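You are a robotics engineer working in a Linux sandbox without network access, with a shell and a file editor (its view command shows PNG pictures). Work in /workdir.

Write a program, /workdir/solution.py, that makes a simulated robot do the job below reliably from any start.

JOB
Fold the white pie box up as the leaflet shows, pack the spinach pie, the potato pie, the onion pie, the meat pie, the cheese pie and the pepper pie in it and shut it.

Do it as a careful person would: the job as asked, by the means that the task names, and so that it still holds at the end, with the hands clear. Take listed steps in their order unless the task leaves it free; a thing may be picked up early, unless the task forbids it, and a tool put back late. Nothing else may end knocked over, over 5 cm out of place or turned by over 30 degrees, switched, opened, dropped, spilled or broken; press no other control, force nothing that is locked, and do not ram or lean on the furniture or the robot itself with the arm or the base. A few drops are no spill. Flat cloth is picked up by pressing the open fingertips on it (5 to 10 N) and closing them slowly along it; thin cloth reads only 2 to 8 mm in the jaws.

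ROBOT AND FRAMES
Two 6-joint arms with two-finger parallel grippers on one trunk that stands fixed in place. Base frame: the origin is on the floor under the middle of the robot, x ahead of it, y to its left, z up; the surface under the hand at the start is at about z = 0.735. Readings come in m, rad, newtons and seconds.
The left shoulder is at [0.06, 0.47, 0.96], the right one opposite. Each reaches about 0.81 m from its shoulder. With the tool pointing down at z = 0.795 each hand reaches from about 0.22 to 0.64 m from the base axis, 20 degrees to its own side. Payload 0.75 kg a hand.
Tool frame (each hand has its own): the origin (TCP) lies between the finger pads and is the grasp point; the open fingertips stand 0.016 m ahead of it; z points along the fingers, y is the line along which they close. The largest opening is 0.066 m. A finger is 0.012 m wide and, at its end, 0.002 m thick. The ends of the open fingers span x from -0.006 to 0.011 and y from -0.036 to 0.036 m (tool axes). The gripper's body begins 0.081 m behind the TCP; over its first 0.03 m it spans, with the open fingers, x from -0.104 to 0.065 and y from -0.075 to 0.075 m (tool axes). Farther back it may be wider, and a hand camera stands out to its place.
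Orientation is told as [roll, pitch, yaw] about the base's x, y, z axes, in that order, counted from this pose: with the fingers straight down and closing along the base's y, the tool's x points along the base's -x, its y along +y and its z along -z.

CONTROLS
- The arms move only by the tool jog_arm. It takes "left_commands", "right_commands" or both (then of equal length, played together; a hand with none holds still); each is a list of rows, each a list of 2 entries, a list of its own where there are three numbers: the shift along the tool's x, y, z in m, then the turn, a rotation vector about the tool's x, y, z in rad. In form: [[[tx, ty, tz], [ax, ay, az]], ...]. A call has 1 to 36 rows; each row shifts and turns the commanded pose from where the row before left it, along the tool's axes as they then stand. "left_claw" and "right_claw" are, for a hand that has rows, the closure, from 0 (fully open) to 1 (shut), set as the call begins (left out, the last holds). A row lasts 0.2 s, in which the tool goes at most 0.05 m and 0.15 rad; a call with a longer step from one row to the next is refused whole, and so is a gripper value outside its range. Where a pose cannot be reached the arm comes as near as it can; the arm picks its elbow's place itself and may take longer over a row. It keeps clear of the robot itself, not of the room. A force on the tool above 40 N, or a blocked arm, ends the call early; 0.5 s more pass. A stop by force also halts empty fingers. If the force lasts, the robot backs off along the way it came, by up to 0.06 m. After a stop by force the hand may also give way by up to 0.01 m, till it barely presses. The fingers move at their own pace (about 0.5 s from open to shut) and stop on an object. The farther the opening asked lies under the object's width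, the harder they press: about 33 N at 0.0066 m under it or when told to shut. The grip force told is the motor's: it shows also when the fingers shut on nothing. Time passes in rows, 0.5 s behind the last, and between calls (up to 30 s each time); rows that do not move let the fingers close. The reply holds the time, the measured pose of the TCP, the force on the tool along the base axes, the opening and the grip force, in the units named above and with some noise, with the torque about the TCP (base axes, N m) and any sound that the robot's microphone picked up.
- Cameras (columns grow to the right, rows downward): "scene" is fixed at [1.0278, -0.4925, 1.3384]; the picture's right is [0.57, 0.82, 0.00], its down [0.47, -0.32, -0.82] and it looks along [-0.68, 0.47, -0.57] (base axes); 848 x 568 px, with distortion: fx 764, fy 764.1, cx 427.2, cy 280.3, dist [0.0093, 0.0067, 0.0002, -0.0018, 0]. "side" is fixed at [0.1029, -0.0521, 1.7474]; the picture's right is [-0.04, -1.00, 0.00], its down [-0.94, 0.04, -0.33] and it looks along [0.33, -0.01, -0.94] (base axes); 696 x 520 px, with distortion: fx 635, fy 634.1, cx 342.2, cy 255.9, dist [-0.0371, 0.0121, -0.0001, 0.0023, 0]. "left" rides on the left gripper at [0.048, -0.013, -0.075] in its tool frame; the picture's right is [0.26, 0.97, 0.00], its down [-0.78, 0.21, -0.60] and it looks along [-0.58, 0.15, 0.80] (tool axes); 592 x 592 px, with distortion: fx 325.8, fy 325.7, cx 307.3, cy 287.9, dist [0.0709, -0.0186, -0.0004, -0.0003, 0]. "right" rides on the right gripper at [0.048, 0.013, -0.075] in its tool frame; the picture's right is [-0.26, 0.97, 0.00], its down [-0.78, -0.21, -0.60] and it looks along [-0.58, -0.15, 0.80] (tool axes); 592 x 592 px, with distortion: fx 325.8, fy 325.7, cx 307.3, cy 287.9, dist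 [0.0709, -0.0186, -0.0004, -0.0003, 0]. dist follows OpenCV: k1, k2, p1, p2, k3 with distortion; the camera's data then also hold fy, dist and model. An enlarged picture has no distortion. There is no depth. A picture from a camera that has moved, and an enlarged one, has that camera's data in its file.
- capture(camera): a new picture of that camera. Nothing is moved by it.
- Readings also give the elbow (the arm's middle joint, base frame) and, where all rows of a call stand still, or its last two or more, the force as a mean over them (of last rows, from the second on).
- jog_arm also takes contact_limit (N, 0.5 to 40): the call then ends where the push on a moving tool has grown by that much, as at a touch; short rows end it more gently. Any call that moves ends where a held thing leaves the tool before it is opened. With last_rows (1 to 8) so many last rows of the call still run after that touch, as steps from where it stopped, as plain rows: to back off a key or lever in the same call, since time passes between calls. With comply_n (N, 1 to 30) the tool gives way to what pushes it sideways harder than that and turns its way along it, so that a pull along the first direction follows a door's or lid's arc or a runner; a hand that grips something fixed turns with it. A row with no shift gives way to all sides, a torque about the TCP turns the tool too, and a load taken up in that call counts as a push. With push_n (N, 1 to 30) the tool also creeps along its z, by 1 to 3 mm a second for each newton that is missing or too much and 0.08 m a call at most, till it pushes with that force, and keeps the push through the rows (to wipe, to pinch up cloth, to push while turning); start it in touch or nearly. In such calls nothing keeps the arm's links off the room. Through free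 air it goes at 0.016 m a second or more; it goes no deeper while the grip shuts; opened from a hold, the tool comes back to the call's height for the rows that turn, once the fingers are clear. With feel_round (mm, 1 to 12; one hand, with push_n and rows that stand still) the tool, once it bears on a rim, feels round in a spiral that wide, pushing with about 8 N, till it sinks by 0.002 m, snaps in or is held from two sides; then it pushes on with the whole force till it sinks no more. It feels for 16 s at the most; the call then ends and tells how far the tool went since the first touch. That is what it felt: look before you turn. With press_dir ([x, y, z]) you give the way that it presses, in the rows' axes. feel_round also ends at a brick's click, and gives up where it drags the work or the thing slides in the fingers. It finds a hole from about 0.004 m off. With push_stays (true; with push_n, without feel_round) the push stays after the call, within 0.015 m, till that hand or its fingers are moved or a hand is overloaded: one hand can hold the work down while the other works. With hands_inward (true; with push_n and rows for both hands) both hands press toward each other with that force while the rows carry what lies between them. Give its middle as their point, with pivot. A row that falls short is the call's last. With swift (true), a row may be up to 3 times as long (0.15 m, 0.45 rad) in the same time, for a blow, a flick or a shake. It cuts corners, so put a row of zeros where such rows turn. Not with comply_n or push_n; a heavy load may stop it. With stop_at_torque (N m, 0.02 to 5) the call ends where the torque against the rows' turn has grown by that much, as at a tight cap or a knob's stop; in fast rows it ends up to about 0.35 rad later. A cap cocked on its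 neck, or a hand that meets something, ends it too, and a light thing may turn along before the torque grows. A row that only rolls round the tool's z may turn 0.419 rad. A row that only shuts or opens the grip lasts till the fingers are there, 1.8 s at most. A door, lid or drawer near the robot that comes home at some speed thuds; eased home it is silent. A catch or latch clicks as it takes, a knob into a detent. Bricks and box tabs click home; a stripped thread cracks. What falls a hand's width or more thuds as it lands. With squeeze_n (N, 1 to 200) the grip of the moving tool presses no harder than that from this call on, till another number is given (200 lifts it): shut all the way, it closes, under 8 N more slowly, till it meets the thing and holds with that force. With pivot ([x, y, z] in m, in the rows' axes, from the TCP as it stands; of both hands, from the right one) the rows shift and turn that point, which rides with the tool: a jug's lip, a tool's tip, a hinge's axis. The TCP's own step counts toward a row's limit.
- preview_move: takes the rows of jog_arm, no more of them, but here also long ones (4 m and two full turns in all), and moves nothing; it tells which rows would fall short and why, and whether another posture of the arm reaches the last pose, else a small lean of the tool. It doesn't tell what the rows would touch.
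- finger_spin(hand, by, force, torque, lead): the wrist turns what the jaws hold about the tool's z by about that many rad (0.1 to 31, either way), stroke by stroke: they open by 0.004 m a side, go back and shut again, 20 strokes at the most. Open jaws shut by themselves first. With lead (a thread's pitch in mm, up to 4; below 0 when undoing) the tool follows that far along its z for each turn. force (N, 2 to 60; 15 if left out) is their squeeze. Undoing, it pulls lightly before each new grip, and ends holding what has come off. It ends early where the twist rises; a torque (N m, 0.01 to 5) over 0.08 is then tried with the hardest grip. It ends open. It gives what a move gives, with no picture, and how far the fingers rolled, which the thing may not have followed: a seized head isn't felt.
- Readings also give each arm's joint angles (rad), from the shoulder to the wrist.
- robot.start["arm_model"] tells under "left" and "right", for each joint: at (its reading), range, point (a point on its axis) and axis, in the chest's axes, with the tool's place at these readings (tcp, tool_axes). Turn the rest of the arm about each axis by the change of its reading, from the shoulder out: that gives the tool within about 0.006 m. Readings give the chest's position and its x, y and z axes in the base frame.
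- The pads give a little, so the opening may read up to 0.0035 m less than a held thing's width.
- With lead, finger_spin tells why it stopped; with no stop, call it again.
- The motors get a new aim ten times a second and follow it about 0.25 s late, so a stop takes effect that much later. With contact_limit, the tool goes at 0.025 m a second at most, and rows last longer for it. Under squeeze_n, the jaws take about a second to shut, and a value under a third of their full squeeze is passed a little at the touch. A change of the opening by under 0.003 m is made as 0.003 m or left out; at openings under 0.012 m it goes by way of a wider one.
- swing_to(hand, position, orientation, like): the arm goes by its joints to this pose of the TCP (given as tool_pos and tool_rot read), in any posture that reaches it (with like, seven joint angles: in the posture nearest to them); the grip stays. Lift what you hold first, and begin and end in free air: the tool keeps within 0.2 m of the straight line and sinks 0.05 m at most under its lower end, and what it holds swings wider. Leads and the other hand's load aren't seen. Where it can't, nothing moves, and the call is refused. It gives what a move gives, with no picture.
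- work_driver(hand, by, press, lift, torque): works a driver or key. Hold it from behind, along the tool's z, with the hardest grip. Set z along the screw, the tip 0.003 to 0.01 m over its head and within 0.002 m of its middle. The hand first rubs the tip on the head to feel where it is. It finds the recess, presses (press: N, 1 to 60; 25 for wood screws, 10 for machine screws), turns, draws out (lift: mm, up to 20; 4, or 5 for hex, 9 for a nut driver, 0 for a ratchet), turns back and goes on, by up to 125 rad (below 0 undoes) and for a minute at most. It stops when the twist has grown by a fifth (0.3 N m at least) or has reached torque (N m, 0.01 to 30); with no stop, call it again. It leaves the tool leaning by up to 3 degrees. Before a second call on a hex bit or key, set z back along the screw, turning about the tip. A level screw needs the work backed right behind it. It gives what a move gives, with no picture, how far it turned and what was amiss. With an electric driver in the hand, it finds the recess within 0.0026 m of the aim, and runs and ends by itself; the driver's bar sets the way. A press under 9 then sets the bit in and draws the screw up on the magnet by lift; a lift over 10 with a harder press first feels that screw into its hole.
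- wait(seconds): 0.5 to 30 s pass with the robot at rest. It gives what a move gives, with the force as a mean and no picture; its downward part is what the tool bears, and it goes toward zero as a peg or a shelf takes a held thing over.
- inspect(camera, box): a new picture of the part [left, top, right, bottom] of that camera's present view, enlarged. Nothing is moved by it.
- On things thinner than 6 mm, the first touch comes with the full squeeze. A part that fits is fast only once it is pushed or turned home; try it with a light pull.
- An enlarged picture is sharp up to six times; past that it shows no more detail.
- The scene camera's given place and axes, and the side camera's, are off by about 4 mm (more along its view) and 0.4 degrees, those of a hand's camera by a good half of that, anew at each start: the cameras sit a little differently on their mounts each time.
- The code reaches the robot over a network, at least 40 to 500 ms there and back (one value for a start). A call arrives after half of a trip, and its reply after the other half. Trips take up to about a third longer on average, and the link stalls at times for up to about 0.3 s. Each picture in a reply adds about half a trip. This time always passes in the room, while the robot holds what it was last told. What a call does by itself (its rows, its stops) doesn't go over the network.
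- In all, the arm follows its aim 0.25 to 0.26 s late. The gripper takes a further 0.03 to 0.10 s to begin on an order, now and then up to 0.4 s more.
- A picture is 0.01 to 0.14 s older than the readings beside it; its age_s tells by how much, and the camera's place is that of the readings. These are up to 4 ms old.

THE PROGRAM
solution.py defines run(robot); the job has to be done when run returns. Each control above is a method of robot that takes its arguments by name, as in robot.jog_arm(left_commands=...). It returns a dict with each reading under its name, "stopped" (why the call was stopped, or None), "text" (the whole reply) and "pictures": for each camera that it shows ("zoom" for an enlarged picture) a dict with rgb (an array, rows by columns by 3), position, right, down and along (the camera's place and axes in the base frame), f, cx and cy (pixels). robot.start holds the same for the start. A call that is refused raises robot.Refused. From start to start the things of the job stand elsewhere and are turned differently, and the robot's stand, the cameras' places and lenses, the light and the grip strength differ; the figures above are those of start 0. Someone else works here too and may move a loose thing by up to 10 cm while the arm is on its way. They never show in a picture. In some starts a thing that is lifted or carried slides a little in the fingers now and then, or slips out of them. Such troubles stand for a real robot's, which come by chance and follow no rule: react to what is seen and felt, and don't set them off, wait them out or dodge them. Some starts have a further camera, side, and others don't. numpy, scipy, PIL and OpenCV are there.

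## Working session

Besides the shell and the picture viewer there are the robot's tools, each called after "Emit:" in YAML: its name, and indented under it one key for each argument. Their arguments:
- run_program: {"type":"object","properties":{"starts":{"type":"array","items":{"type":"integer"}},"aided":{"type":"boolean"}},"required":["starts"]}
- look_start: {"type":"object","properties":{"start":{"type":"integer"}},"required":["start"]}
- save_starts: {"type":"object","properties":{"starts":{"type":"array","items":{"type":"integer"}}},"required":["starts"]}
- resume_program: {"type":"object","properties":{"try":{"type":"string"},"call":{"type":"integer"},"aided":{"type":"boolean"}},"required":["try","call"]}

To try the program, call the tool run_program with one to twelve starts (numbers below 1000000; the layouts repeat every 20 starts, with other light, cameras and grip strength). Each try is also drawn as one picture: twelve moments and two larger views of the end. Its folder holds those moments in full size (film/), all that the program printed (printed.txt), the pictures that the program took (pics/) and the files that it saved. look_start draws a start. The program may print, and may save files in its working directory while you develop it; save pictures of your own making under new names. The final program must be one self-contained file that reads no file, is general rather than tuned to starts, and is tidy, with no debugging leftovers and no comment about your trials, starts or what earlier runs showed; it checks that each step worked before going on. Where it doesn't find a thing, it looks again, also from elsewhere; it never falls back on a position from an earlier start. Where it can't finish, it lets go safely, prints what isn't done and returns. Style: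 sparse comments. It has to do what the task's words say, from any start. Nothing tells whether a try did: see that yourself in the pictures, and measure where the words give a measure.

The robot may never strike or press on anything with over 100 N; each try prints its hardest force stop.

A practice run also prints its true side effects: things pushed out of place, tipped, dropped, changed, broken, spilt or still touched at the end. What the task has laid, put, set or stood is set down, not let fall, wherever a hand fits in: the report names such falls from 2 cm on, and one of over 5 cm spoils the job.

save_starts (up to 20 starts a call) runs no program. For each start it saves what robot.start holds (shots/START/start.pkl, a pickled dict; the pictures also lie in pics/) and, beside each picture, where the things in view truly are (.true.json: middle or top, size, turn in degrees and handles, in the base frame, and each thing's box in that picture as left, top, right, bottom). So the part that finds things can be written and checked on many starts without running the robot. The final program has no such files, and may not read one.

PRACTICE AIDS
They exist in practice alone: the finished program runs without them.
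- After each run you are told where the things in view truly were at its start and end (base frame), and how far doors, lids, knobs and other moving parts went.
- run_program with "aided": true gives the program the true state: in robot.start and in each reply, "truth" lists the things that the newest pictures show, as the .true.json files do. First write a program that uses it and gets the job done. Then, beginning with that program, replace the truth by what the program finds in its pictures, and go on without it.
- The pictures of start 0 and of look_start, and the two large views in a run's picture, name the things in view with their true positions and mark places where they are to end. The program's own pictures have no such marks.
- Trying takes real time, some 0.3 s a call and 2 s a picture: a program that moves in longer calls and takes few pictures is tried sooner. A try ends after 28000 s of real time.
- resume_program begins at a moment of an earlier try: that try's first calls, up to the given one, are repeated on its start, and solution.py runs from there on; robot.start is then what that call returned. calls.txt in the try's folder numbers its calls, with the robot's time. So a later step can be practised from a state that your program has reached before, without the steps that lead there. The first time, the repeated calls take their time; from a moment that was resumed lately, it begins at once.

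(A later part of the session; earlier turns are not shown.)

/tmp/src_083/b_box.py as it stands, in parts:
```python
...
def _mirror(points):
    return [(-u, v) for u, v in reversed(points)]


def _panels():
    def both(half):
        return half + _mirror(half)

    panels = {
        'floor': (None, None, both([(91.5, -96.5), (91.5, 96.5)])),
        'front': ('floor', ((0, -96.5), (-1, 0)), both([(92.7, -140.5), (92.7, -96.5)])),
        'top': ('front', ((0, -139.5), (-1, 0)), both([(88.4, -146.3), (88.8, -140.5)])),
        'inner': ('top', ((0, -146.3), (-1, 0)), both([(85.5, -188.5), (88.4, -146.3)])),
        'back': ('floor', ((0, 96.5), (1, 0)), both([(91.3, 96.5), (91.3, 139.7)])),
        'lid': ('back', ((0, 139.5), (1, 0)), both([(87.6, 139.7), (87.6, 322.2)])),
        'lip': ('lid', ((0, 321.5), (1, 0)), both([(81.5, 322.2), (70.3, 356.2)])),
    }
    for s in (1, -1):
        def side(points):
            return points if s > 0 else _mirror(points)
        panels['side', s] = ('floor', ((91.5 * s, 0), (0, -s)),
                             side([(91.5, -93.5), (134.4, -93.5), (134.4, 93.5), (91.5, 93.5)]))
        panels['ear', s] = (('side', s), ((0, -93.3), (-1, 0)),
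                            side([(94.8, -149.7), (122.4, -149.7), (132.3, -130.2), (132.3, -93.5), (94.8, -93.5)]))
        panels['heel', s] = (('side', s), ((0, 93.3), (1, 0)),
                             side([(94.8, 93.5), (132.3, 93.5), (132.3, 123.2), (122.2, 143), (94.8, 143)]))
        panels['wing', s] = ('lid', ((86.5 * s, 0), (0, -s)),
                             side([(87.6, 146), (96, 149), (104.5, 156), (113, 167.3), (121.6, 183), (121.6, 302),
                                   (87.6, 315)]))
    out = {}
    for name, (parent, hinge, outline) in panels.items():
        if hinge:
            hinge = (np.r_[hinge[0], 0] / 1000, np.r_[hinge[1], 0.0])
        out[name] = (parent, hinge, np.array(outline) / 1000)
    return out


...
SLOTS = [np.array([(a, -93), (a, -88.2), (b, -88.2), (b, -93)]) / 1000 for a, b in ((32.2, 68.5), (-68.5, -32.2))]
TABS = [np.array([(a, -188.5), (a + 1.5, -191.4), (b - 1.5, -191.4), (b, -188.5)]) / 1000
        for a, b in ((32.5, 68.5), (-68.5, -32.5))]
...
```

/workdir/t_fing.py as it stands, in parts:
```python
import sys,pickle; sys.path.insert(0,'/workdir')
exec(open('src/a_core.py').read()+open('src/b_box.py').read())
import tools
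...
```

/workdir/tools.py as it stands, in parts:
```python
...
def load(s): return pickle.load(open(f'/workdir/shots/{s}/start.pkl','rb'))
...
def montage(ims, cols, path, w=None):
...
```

```bash
cd /workdir && python3 - <<'E'
s=open('src/b_box.py').read()
a=s.index("    panels = {\n        'floor'"); b=s.index("    out = {}\n    for name, (parent, hinge, outline) in panels.items():")
s=s[:a]+'''    panels = {
        'floor': (None, None, both([(91.5, -96.5), (91.5, 96.5)])),
        'front': ('floor', ((0, -96.5), (-1, 0)), both([(92.7, -140.7), (92.7, -96.5)])),
        'top': ('front', ((0, -140.7), (-1, 0)), both([(88.6, -147.3), (89, -140.7)])),
        'inner': ('top', ((0, -147.3), (-1, 0)), both([(85.7, -187.3), (88.6, -147.3)])),
        'back': ('floor', ((0, 96.5), (1, 0)), both([(91.5, 96.5), (91.5, 139.7)])),
        'lid': ('back', ((0, 139.5), (1, 0)), both([(87.8, 139.7), (87.8, 322.4)])),
        'lip': ('lid', ((0, 321.5), (1, 0)), both([(82.1, 322.4), (70.8, 356.8)])),
    }
    for s in (1, -1):
        def side(points):
            return points if s > 0 else _mirror(points)
        panels['side', s] = ('floor', ((91.5 * s, 0), (0, -s)),
                             side([(91.5, -93.5), (134.6, -93.5), (134.6, 93.7), (91.5, 93.7)]))
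        panels['ear', s] = (('side', s), ((0, -93.2), (-1, 0)),
                            side([(94.8, -149), (122.4, -149), (132.5, -129.5), (132.5, -93.5), (94.8, -93.5)]))
        panels['heel', s] = (('side', s), ((0, 93.2), (1, 0)),
                             side([(94.6, 93.7), (132.5, 93.7), (132.5, 124), (122.4, 143.8), (94.6, 143.8)]))
        panels['wing', s] = ('lid', ((86.8 * s, 0), (0, -s)),
                             side([(87.8, 145.8), (96, 148.8), (104.5, 155.8), (113.2, 167.2), (121.9, 183), (121.9, 302.1),
                                   (87.8, 315.2)]))
'''+s[b:]
s=s.replace("[(a, -188.5), (a + 1.5, -191.4), (b - 1.5, -191.4), (b, -188.5)]","[(a, -187.3), (a + 1.5, -190.6), (b - 1.5, -190.6), (b, -187.3)]")
open('src/b_box.py','w').write(s)
E
OMP_NUM_THREADS=1 python3 t_ev.py 'runs/084_*' scene | grep -v " y true\|pinched\|51. over"; OMP_NUM_THREADS=1 python3 t_model.py
```

```text
start21 278 flap lip true 57.5 err 19.8 doubt 0.7 sup 84 0.92
start23 273 flap lip true 57.7 err 25.5 doubt 0.5 sup 82 0.95
start25 329 flap ('wing', 1) true 101.8 err 23.4 doubt 0.7 sup 76 0.91
start25 365 lifted ('ear', 1) true 89.5 err -11.2 doubt 0.9 sup 21 0.32
start25 381 over lip true 72.9 err 19.3 doubt 0.7 sup 83 0.95
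start25 381 over ('wing', 1) true 101.7 err 21.1 doubt 0.7 sup 183 0.73
start25 469 carrying lip true 72.9 err 21.2 doubt 1.0 sup 147 0.55
start25 480 over lip true 72.9 err 22.1 doubt 0.7 sup 84 0.97
start25 480 over ('wing', 1) true 101.7 err 21.0 doubt 0.7 sup 154 0.69
start27 356 lifted ('side', 1) true 88.5 err 10.2 doubt 0.5 sup 142 0.70
start27 386 carrying front true 89.4 err 9.2 doubt 0.8 sup 76 0.86
start34 277 flap lip true 56.9 err 26.6 doubt 0.9 sup 56 0.96
start34 300 flap lip true 56.8 err 26.7 doubt 1.0 sup 35 0.91
('x', 0) 133 med 0.2 sd 0.8 | ('y', 0) 133 med -0.8 sd 1.1 | ('yaw', 0) 133 med 0.0 sd 0.1 | ('roll', 0) 133 med 0.0 sd 0.1 | ('pitch', 0) 133 med -0.1 sd 0.2 | ('rise', 0) 133 med -0.0 sd 0.1 | (('side', -1), 1) 94 med 0.1 sd 0.8 | (('side', 1), 1) 29 med -0.4 sd 0.5 | (('side', -1), 0) 13 med -0.3 sd 0.5 | (('heel', -1), 1) 85 med 0.4 sd 0.7 | (('heel', 1), 1) 82 med 0.1 sd 0.6 | (('ear', -1), 1) 102 med 0.0 sd 0.0 | (('ear', 1), 1) 20 med 0.1 sd 0.3 | ('front', 1) 44 med 1.0 sd 0.5 | ('top', 0) 5 med 0.9 sd 4.4 | ('inner', 1) 71 med 0.0 sd 0.1 | ('top', 1) 57 med -0.3 sd 0.5 | (('wing', -1), 0) 21 med -0.1 sd 0.5 | ('lip', 0) 31 med -0.2 sd 5.0 | (('wing', 1), 0) 11 med -0.3 sd 0.5 | ('back', 0) 5 med -0.5 sd 0.5 | (('wing', -1), 1) 15 med -0.2 sd 1.4 | (('wing', 1), 1) 11 med -1.1 sd 1.4 | ('lid', 1) 3 med -1.9 sd 0.5 | ('lip', 1) 6 med -8.5 sd 12.3 | 
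support [72.  85.5 95.3]
{'21': 'x=9.6 y=1.9 yaw=0.2', '23': 'x=0.9 y=2.6 yaw=-0.2', '24': 'x=5.1 y=-3.7 yaw=-0.4', '25': 'x=5.5 y=3.3 yaw=-0.1', '27': 'x=-0.3 y=2.2 yaw=0.1', '34': 'x=8.7 y=3.6 yaw=0.5'}
front out -0.7 | front z -0.4 | top out -0.0 | top z -1.0 | inner out 0.6 | inner z -0.2 | back out 0.3 | back z 0.4 | lid out 0.4 | lid z -0.2 | lip out 0.4 | lip z -0.2 | side out -0.1 | side z 0.0 | ear out -0.7 | ear z -0.2 | heel out 0.4 | heel z -0.3 | wing out 0.2 | wing z -0.1 | back u+ 0.1 | back v+ 1.4 | crease 0.1 | ear diag -0.4 | ear u+ 0.0 | ear u- -0.0 | ear v- -0.8 | floor u+ 0.7 | front u+ -0.0 | front v- -0.4 | heel diag 0.3 | heel u+ 0.1 | heel u- 0.1 | heel v+ 0.7 | inner u+ 0.1 | inner v- -1.0 | lid u+ 0.1 | lid v+ 0.8 | lip u+ 0.1 | lip v+ 0.4 | side u+ -0.0 | side v+ 0.7 | side v- -0.2 | top u+ 0.1 | wing diag -0.0 | wing u+ 0.1 | wing v+ 0.4 | wing v- 0.2 | thick -0.4
0.31566913302679706
```

```bash
cd /workdir && grep -h "edge\|^look\|take" runs/084_start24/log.txt | head -5 | cut -c1-120; python3 - <<'E'
import glob,pickle
from tools import *
ims=[]
for run in sorted(glob.glob('runs/084*')):
    ss=[pickle.load(open(f,'rb')) for f in sorted(glob.glob(run+'/snap*'))]
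    ims+=[s['rgb'] for s in ss if s['tag'] in('tray','potato','meat','pepper off')]
montage(ims,4,'pics/m1.png',w=330)
E
```

```text
look 36 over CHANGE x=-4.9 y=3.1 yaw=0.4
edge 0.41459365546703353
look left [412.5  82.7 735.8] [ 0.2 -0.   9.5] 0.97 313
take lip 0.011
  File "solution.py", line 840, in take_lip
```

View /workdir/pics/m1.png

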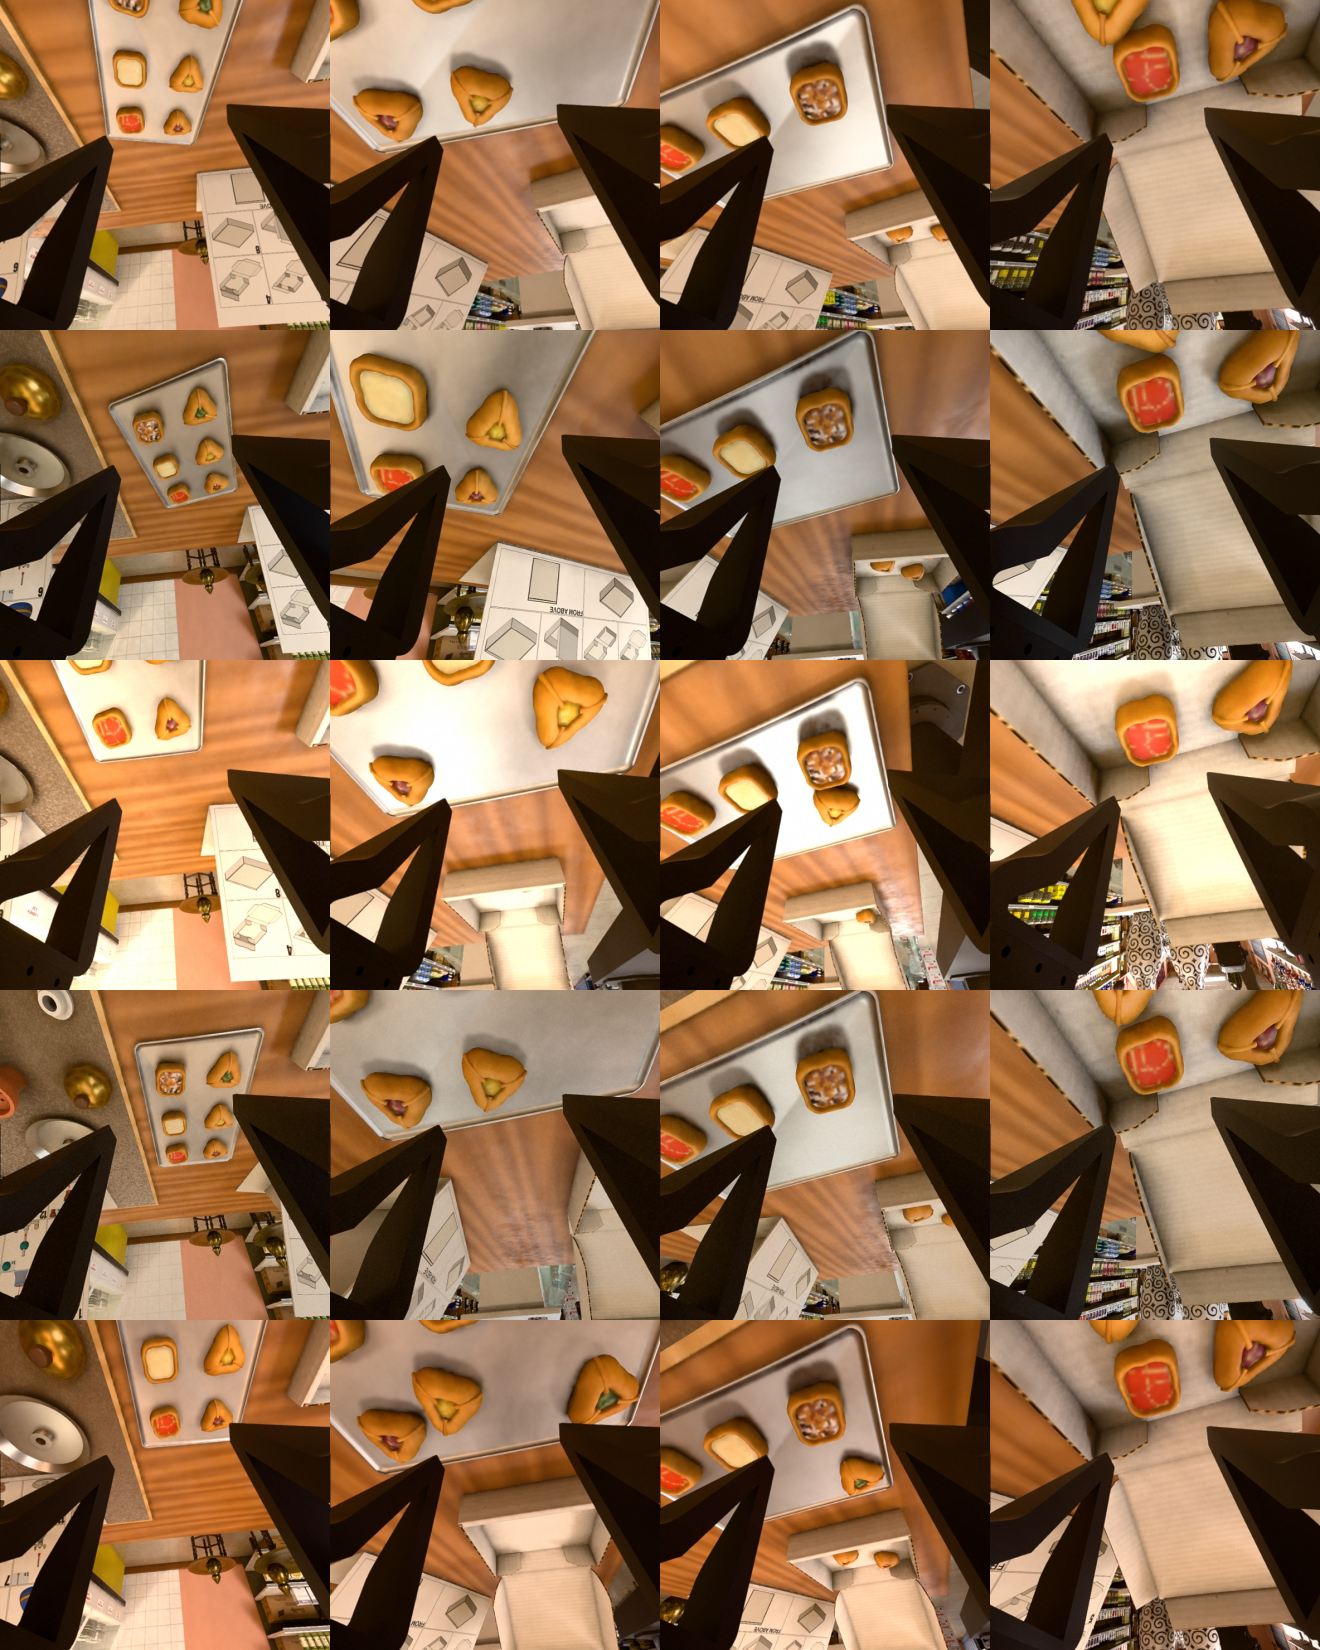

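```bash
cd /workdir && ls && wc -l src/* && cat build.sh go.sh lg.sh && cat src/a_core.py src/b_box.py
```

```text
__pycache__
build.sh
clear.py
dry.py
go.sh
kin.py
lg.sh
pics
pnp.pkl
q.py
res.sh
runs
shots
show.py
solution.py
src
start0
t_blank.py
t_cal.py
t_ev.py
t_fing.py
t_fr2.py
t_fr3.py
t_fric.py
t_model.py
t_n.py
t_pnp.py
t_q.py
t_tr.py
t_track.py
t_v.py
tools.py
tr.py
  107 src/a_core.py
  154 src/b_box.py
  127 src/c_see.py
  192 src/c_track.py
  201 src/d_arm.py
   63 src/e_cal.py
  167 src/f_job.py
  161 src/g_fold.py
  139 src/h_lid.py
   61 src/i_pack.py
  249 src/x_dev.py
   35 src/x_exp.py
   40 src/x_exp1.py
   29 src/x_exp2.py
   14 src/x_exp3.py
   31 src/x_flaps1.py
   77 src/x_flaps2.py
   36 src/x_fork.py
   15 src/x_fric.py
 1898 total
#!/bin/bash
# build.sh [checkpoint.pkl]
cd /workdir; cat src/[a-w]_*.py src/x_dev.py > solution.py
if [ -n "$1" ]; then echo "STATE='$(base64 -w0 $1)'" >> solution.py; python3 -c "import pickle;print('call',pickle.load(open('$1','rb'))[0])"; fi
cat ${2:-src/x_exp.py} >> solution.py; python3 -m py_compile solution.py
#!/bin/bash
cd /workdir; ./build.sh "$@"; python3 dry.py 2>&1 | grep -E "^tight|^#|line .* in [a-z_]+$|Trouble:|dry ok|Error" | grep -v "dry.py" | tail -${N:-25}
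#!/bin/bash
# lg.sh 'regex of keys to drop' slice
cd /workdir; grep -v '^    \|^  File' $(ls -d runs/* | tail -1)/log.txt | sed -E "s/($1)=[0-9-]+ ?//g" | cut -c1-170 | tail -n ${N:-70}; python3 show.py - "${2:-:}" $3
import re
from itertools import product

import numpy as np
import cv2
from scipy.optimize import least_squares
from scipy.spatial.transform import Rotation as Rot

DOWN = np.diag([-1.0, 1.0, -1.0])
TIP = 0.016
EX, EY, EZ = np.eye(3)


def rotv(v):
    return cv2.Rodrigues(np.asarray(v, float))[0]


def logr(R):
    return Rot.from_matrix(R).as_rotvec()


def unit(v):
    v = np.asarray(v, float)
    return v / np.linalg.norm(v)


def pose(p, R=np.eye(3)):
    T = np.eye(4)
    T[:3, :3], T[:3, 3] = R, p
    return T


def inv(T):
    return pose(-T[:3, :3].T @ T[:3, 3], T[:3, :3].T)


def apply(T, P):
    return np.asarray(P, float) @ T[:3, :3].T + T[:3, 3]


def turn_about(point, axis, angle):
    R = rotv(np.asarray(axis, float) * angle)
    return pose(point - R @ point, R)


def up(T, height):
    return pose(EZ * height) @ T


def back(T, distance):
    return T @ pose(-EZ * distance)


def blend(A, B, s):
    return pose(A[:3, 3] + s * (B[:3, 3] - A[:3, 3]), A[:3, :3] @ rotv(s * logr(A[:3, :3].T @ B[:3, :3])))


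def line(A, B, step=0.03, turn=0.12):
    n = max(np.linalg.norm(B[:3, 3] - A[:3, 3]) / step, np.linalg.norm(logr(A[:3, :3].T @ B[:3, :3])) / turn)
    n = max(1, int(np.ceil(n - 1e-9)))
    return [blend(A, B, (i + 1) / n) for i in range(n)]


def aim(heading, lean, roll=0.0):
    """Tool axes: fingers lean from straight down toward the heading; the camera is below them at roll 0."""
    h, l, r = np.radians([heading, lean, roll])
    return rotv(EZ * h) @ rotv(-EY * l) @ DOWN @ rotv(EZ * r)


class Chain:
    """Kinematics of one arm from the robot's own description."""

    def __init__(self, model, chest):
        keep = [0, 1, 3, 4, 5, 6]
        self.keep = keep
        self.at = np.array(model['at'])[keep]
        self.range = np.array(model['range'])[keep]
        self.point = np.array(model['point'])[keep] + chest
        self.axis = np.array([unit(model['axis'][i]) for i in keep])
        u, _, vt = np.linalg.svd(np.array(model['tool_axes']).T)
        self.home = pose(np.array(model['tcp']) + chest, u @ vt)

    def frames(self, q):
        T, pts, axes = np.eye(4), [], []
        for p, a, d in zip(self.point, self.axis, q - self.at):
            pts.append(apply(T, p))
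            axes.append(T[:3, :3] @ a)
            T = T @ turn_about(p, a, d)
        return T @ self.home, np.array(pts), np.array(axes)

    def fk(self, q):
        return self.frames(q)[0]

    def jac(self, q):
        T, pts, axes = self.frames(q)
        return T, np.vstack([np.cross(axes, T[:3, 3] - pts).T, axes.T])

    def ik(self, goal, q):
        q = np.array(q, float)
        for _ in range(60):
            T, J = self.jac(q)
            e = np.r_[goal[:3, 3] - T[:3, 3], logr(goal[:3, :3] @ T[:3, :3].T)]
            if np.abs(e).max() < 1e-4:
                break
            d = J.T @ np.linalg.solve(J @ J.T + 1e-4 * np.eye(6), e)
            q = np.clip(q + d * min(1, 0.3 / np.abs(d).max()), *self.range.T)
        return q, np.abs(e).max()


# The blank, in mm: u across it, v along it toward the lid; the origin is in the middle of the floor panel.
CARD, TABLE = 0.003, 0.735


def _mirror(points):
    return [(-u, v) for u, v in reversed(points)]


def _panels():
    def both(half):
        return half + _mirror(half)

    panels = {
        'floor': (None, None, both([(91.5, -96.5), (91.5, 96.5)])),
        'front': ('floor', ((0, -96.5), (-1, 0)), both([(92.7, -140.7), (92.7, -96.5)])),
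        'top': ('front', ((0, -140.7), (-1, 0)), both([(88.6, -147.3), (89, -140.7)])),
        'inner': ('top', ((0, -147.3), (-1, 0)), both([(85.7, -187.3), (88.6, -147.3)])),
        'back': ('floor', ((0, 96.5), (1, 0)), both([(91.5, 96.5), (91.5, 139.7)])),
        'lid': ('back', ((0, 139.5), (1, 0)), both([(87.8, 139.7), (87.8, 322.4)])),
        'lip': ('lid', ((0, 321.5), (1, 0)), both([(82.1, 322.4), (70.8, 356.8)])),
    }
    for s in (1, -1):
        def side(points):
            return points if s > 0 else _mirror(points)
        panels['side', s] = ('floor', ((91.5 * s, 0), (0, -s)),
                             side([(91.5, -93.5), (134.6, -93.5), (134.6, 93.7), (91.5, 93.7)]))
        panels['ear', s] = (('side', s), ((0, -93.2), (-1, 0)),
                            side([(94.8, -149), (122.4, -149), (132.5, -129.5), (132.5, -93.5), (94.8, -93.5)]))
        panels['heel', s] = (('side', s), ((0, 93.2), (1, 0)),
                             side([(94.6, 93.7), (132.5, 93.7), (132.5, 124), (122.4, 143.8), (94.6, 143.8)]))
        panels['wing', s] = ('lid', ((86.8 * s, 0), (0, -s)),
                             side([(87.8, 145.8), (96, 148.8), (104.5, 155.8), (113.2, 167.2), (121.9, 183), (121.9, 302.1),
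                                   (87.8, 315.2)]))
    out = {}
    for name, (parent, hinge, outline) in panels.items():
        if hinge:
            hinge = (np.r_[hinge[0], 0] / 1000, np.r_[hinge[1], 0.0])
        out[name] = (parent, hinge, np.array(outline) / 1000)
    return out


PANELS = _panels()
SLOTS = [np.array([(a, -93), (a, -88.2), (b, -88.2), (b, -93)]) / 1000 for a, b in ((32.2, 68.5), (-68.5, -32.2))]
TABS = [np.array([(a, -187.3), (a + 1.5, -190.6), (b - 1.5, -190.6), (b, -187.3)]) / 1000
        for a, b in ((32.5, 68.5), (-68.5, -32.5))]


def panel_frames(angles):
    """Each panel's pose in the box frame for fold angles in degrees."""
    frames = {}
    for name, (parent, hinge, _) in PANELS.items():
        if parent is None:
            frames[name] = np.eye(4)
        else:
            frames[name] = frames[parent] @ turn_about(*hinge, np.radians(angles.get(name, 0.0)))
    return frames


def _inside(outline, xy, margin=0.0):
    edge = np.roll(outline, -1, 0) - outline
    normal = np.c_[edge[:, 1], -edge[:, 0]] / np.linalg.norm(edge, axis=1)[:, None]
    return (xy @ normal.T - (outline * normal).sum(1) < margin).all(1)


def _free_edges(step=0.004):
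    """Points along the cut edges of each panel, with their outward normals."""
    out = {}
    for name, (_, _, outline) in PANELS.items():
        loops = [outline] + (SLOTS if name == 'floor' else TABS if name == 'inner' else [])
        pts, normals = [], []
        for loop in loops:
            for a, b in zip(loop, np.roll(loop, -1, 0)):
                length = np.linalg.norm(b - a)
                n = int(round(length / step))
                for i in range(n):
                    pts.append(a + (b - a) * (i + 0.5) / n)
                    normals.append(np.array([b[1] - a[1], a[0] - b[0]]) / length)
        pts, normals = np.array(pts), np.array(normals)
        beyond = pts + 0.0004 * normals
        joined = np.any([_inside(p[2], beyond) for p in PANELS.values()] + [_inside(t, beyond) for t in TABS], 0)
        joined &= ~np.any([_inside(s[::-1], beyond) for s in SLOTS], 0)
        out[name] = (pts, normals, ~joined)
    return out


EDGES = _free_edges()


class View:
    """One picture with its lens; T is the camera's pose as the robot gives it."""

    def __init__(self, picture):
        self.rgb = picture['rgb']
        axes = np.c_[picture['right'], picture['down'], picture['along']]
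        u, _, vt = np.linalg.svd(axes)
        self.T = pose(picture['position'], u @ vt)
        self.f = np.array([picture['f'], picture.get('fy', picture['f'])])
        self.c = np.array([picture['cx'], picture['cy']])
        dist = picture.get('dist')
        self.dist = np.zeros(5) if dist is None else np.asarray(dist, float)
        self.size = np.array(self.rgb.shape[1::-1])

    def pixels(self, P):
        """Pixels of points given in the camera's frame."""
        z = np.maximum(P[..., 2], 1e-3)
        x, y = np.clip(P[..., 0] / z, -1.3, 1.3), np.clip(P[..., 1] / z, -1.3, 1.3)
        k1, k2, p1, p2, k3 = self.dist
        r2 = x * x + y * y
        g = 1 + r2 * (k1 + r2 * (k2 + r2 * k3))
        xd = x * g + 2 * p1 * x * y + p2 * (r2 + 2 * x * x)
        yd = y * g + p1 * (r2 + 2 * y * y) + 2 * p2 * x * y
        return np.stack([xd, yd], -1) * self.f + self.c

    def rays(self, px):
        K = np.array([[self.f[0], 0, self.c[0]], [0, self.f[1], self.c[1]], [0, 0, 1]])
        xy = cv2.undistortPoints(np.asarray(px, float).reshape(-1, 1, 2), K, self.dist).reshape(-1, 2)
        return np.c_[xy, np.ones(len(xy))]

    def within(self, px, margin=2):
        return ((px >= margin) & (px <= self.size - 1 - margin)).all(-1)


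def sample(image, px):
    px = px.astype(np.float32)
    flat = px.reshape(-1, px.shape[-2], 2)
    out = cv2.remap(image, flat[..., 0], flat[..., 1], cv2.INTER_LINEAR, borderMode=cv2.BORDER_REPLICATE)
    return out.reshape(px.shape[:-1] + image.shape[2:])


CORNERS = {name: np.array([[u, v, z] for u, v in outline for z in (-CARD / 2, CARD / 2)])
           for name, (_, _, outline) in PANELS.items()}


def placed(state):
    """Each panel's pose in the room, the box resting on the table.

    A state holds x and y in m and, in degrees, yaw, roll (far side up), pitch (front up) and the folds."""
    yaw, roll, pitch = np.radians([state.get(key, 0.0) for key in ('yaw', 'roll', 'pitch')])
    T = pose([state['x'], state['y'], 0], rotv(EZ * yaw) @ rotv(-EY * roll) @ rotv(-EX * pitch))
    frames = {name: T @ F for name, F in panel_frames(state).items()}
    lowest = min(apply(F, CORNERS[name])[:, 2].min() for name, F in frames.items())
    return {name: pose(EZ * (TABLE - lowest + state.get('rise', 0.0))) @ F for name, F in frames.items()}


def between(a, b, s):
    return {**a, **{key: a.get(key, 0.0) + s * (value - a.get(key, 0.0)) for key, value in b.items()}}


def crease(name, along=0.0):
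    """A frame on a panel's crease, in the panel's own: x runs to its free edge, z out of its inner face."""
    point, axis = PANELS[name][1]
    return pose(point + np.abs(axis) * along / 1000, np.c_[np.cross(-axis, EZ), -axis, EZ])
```

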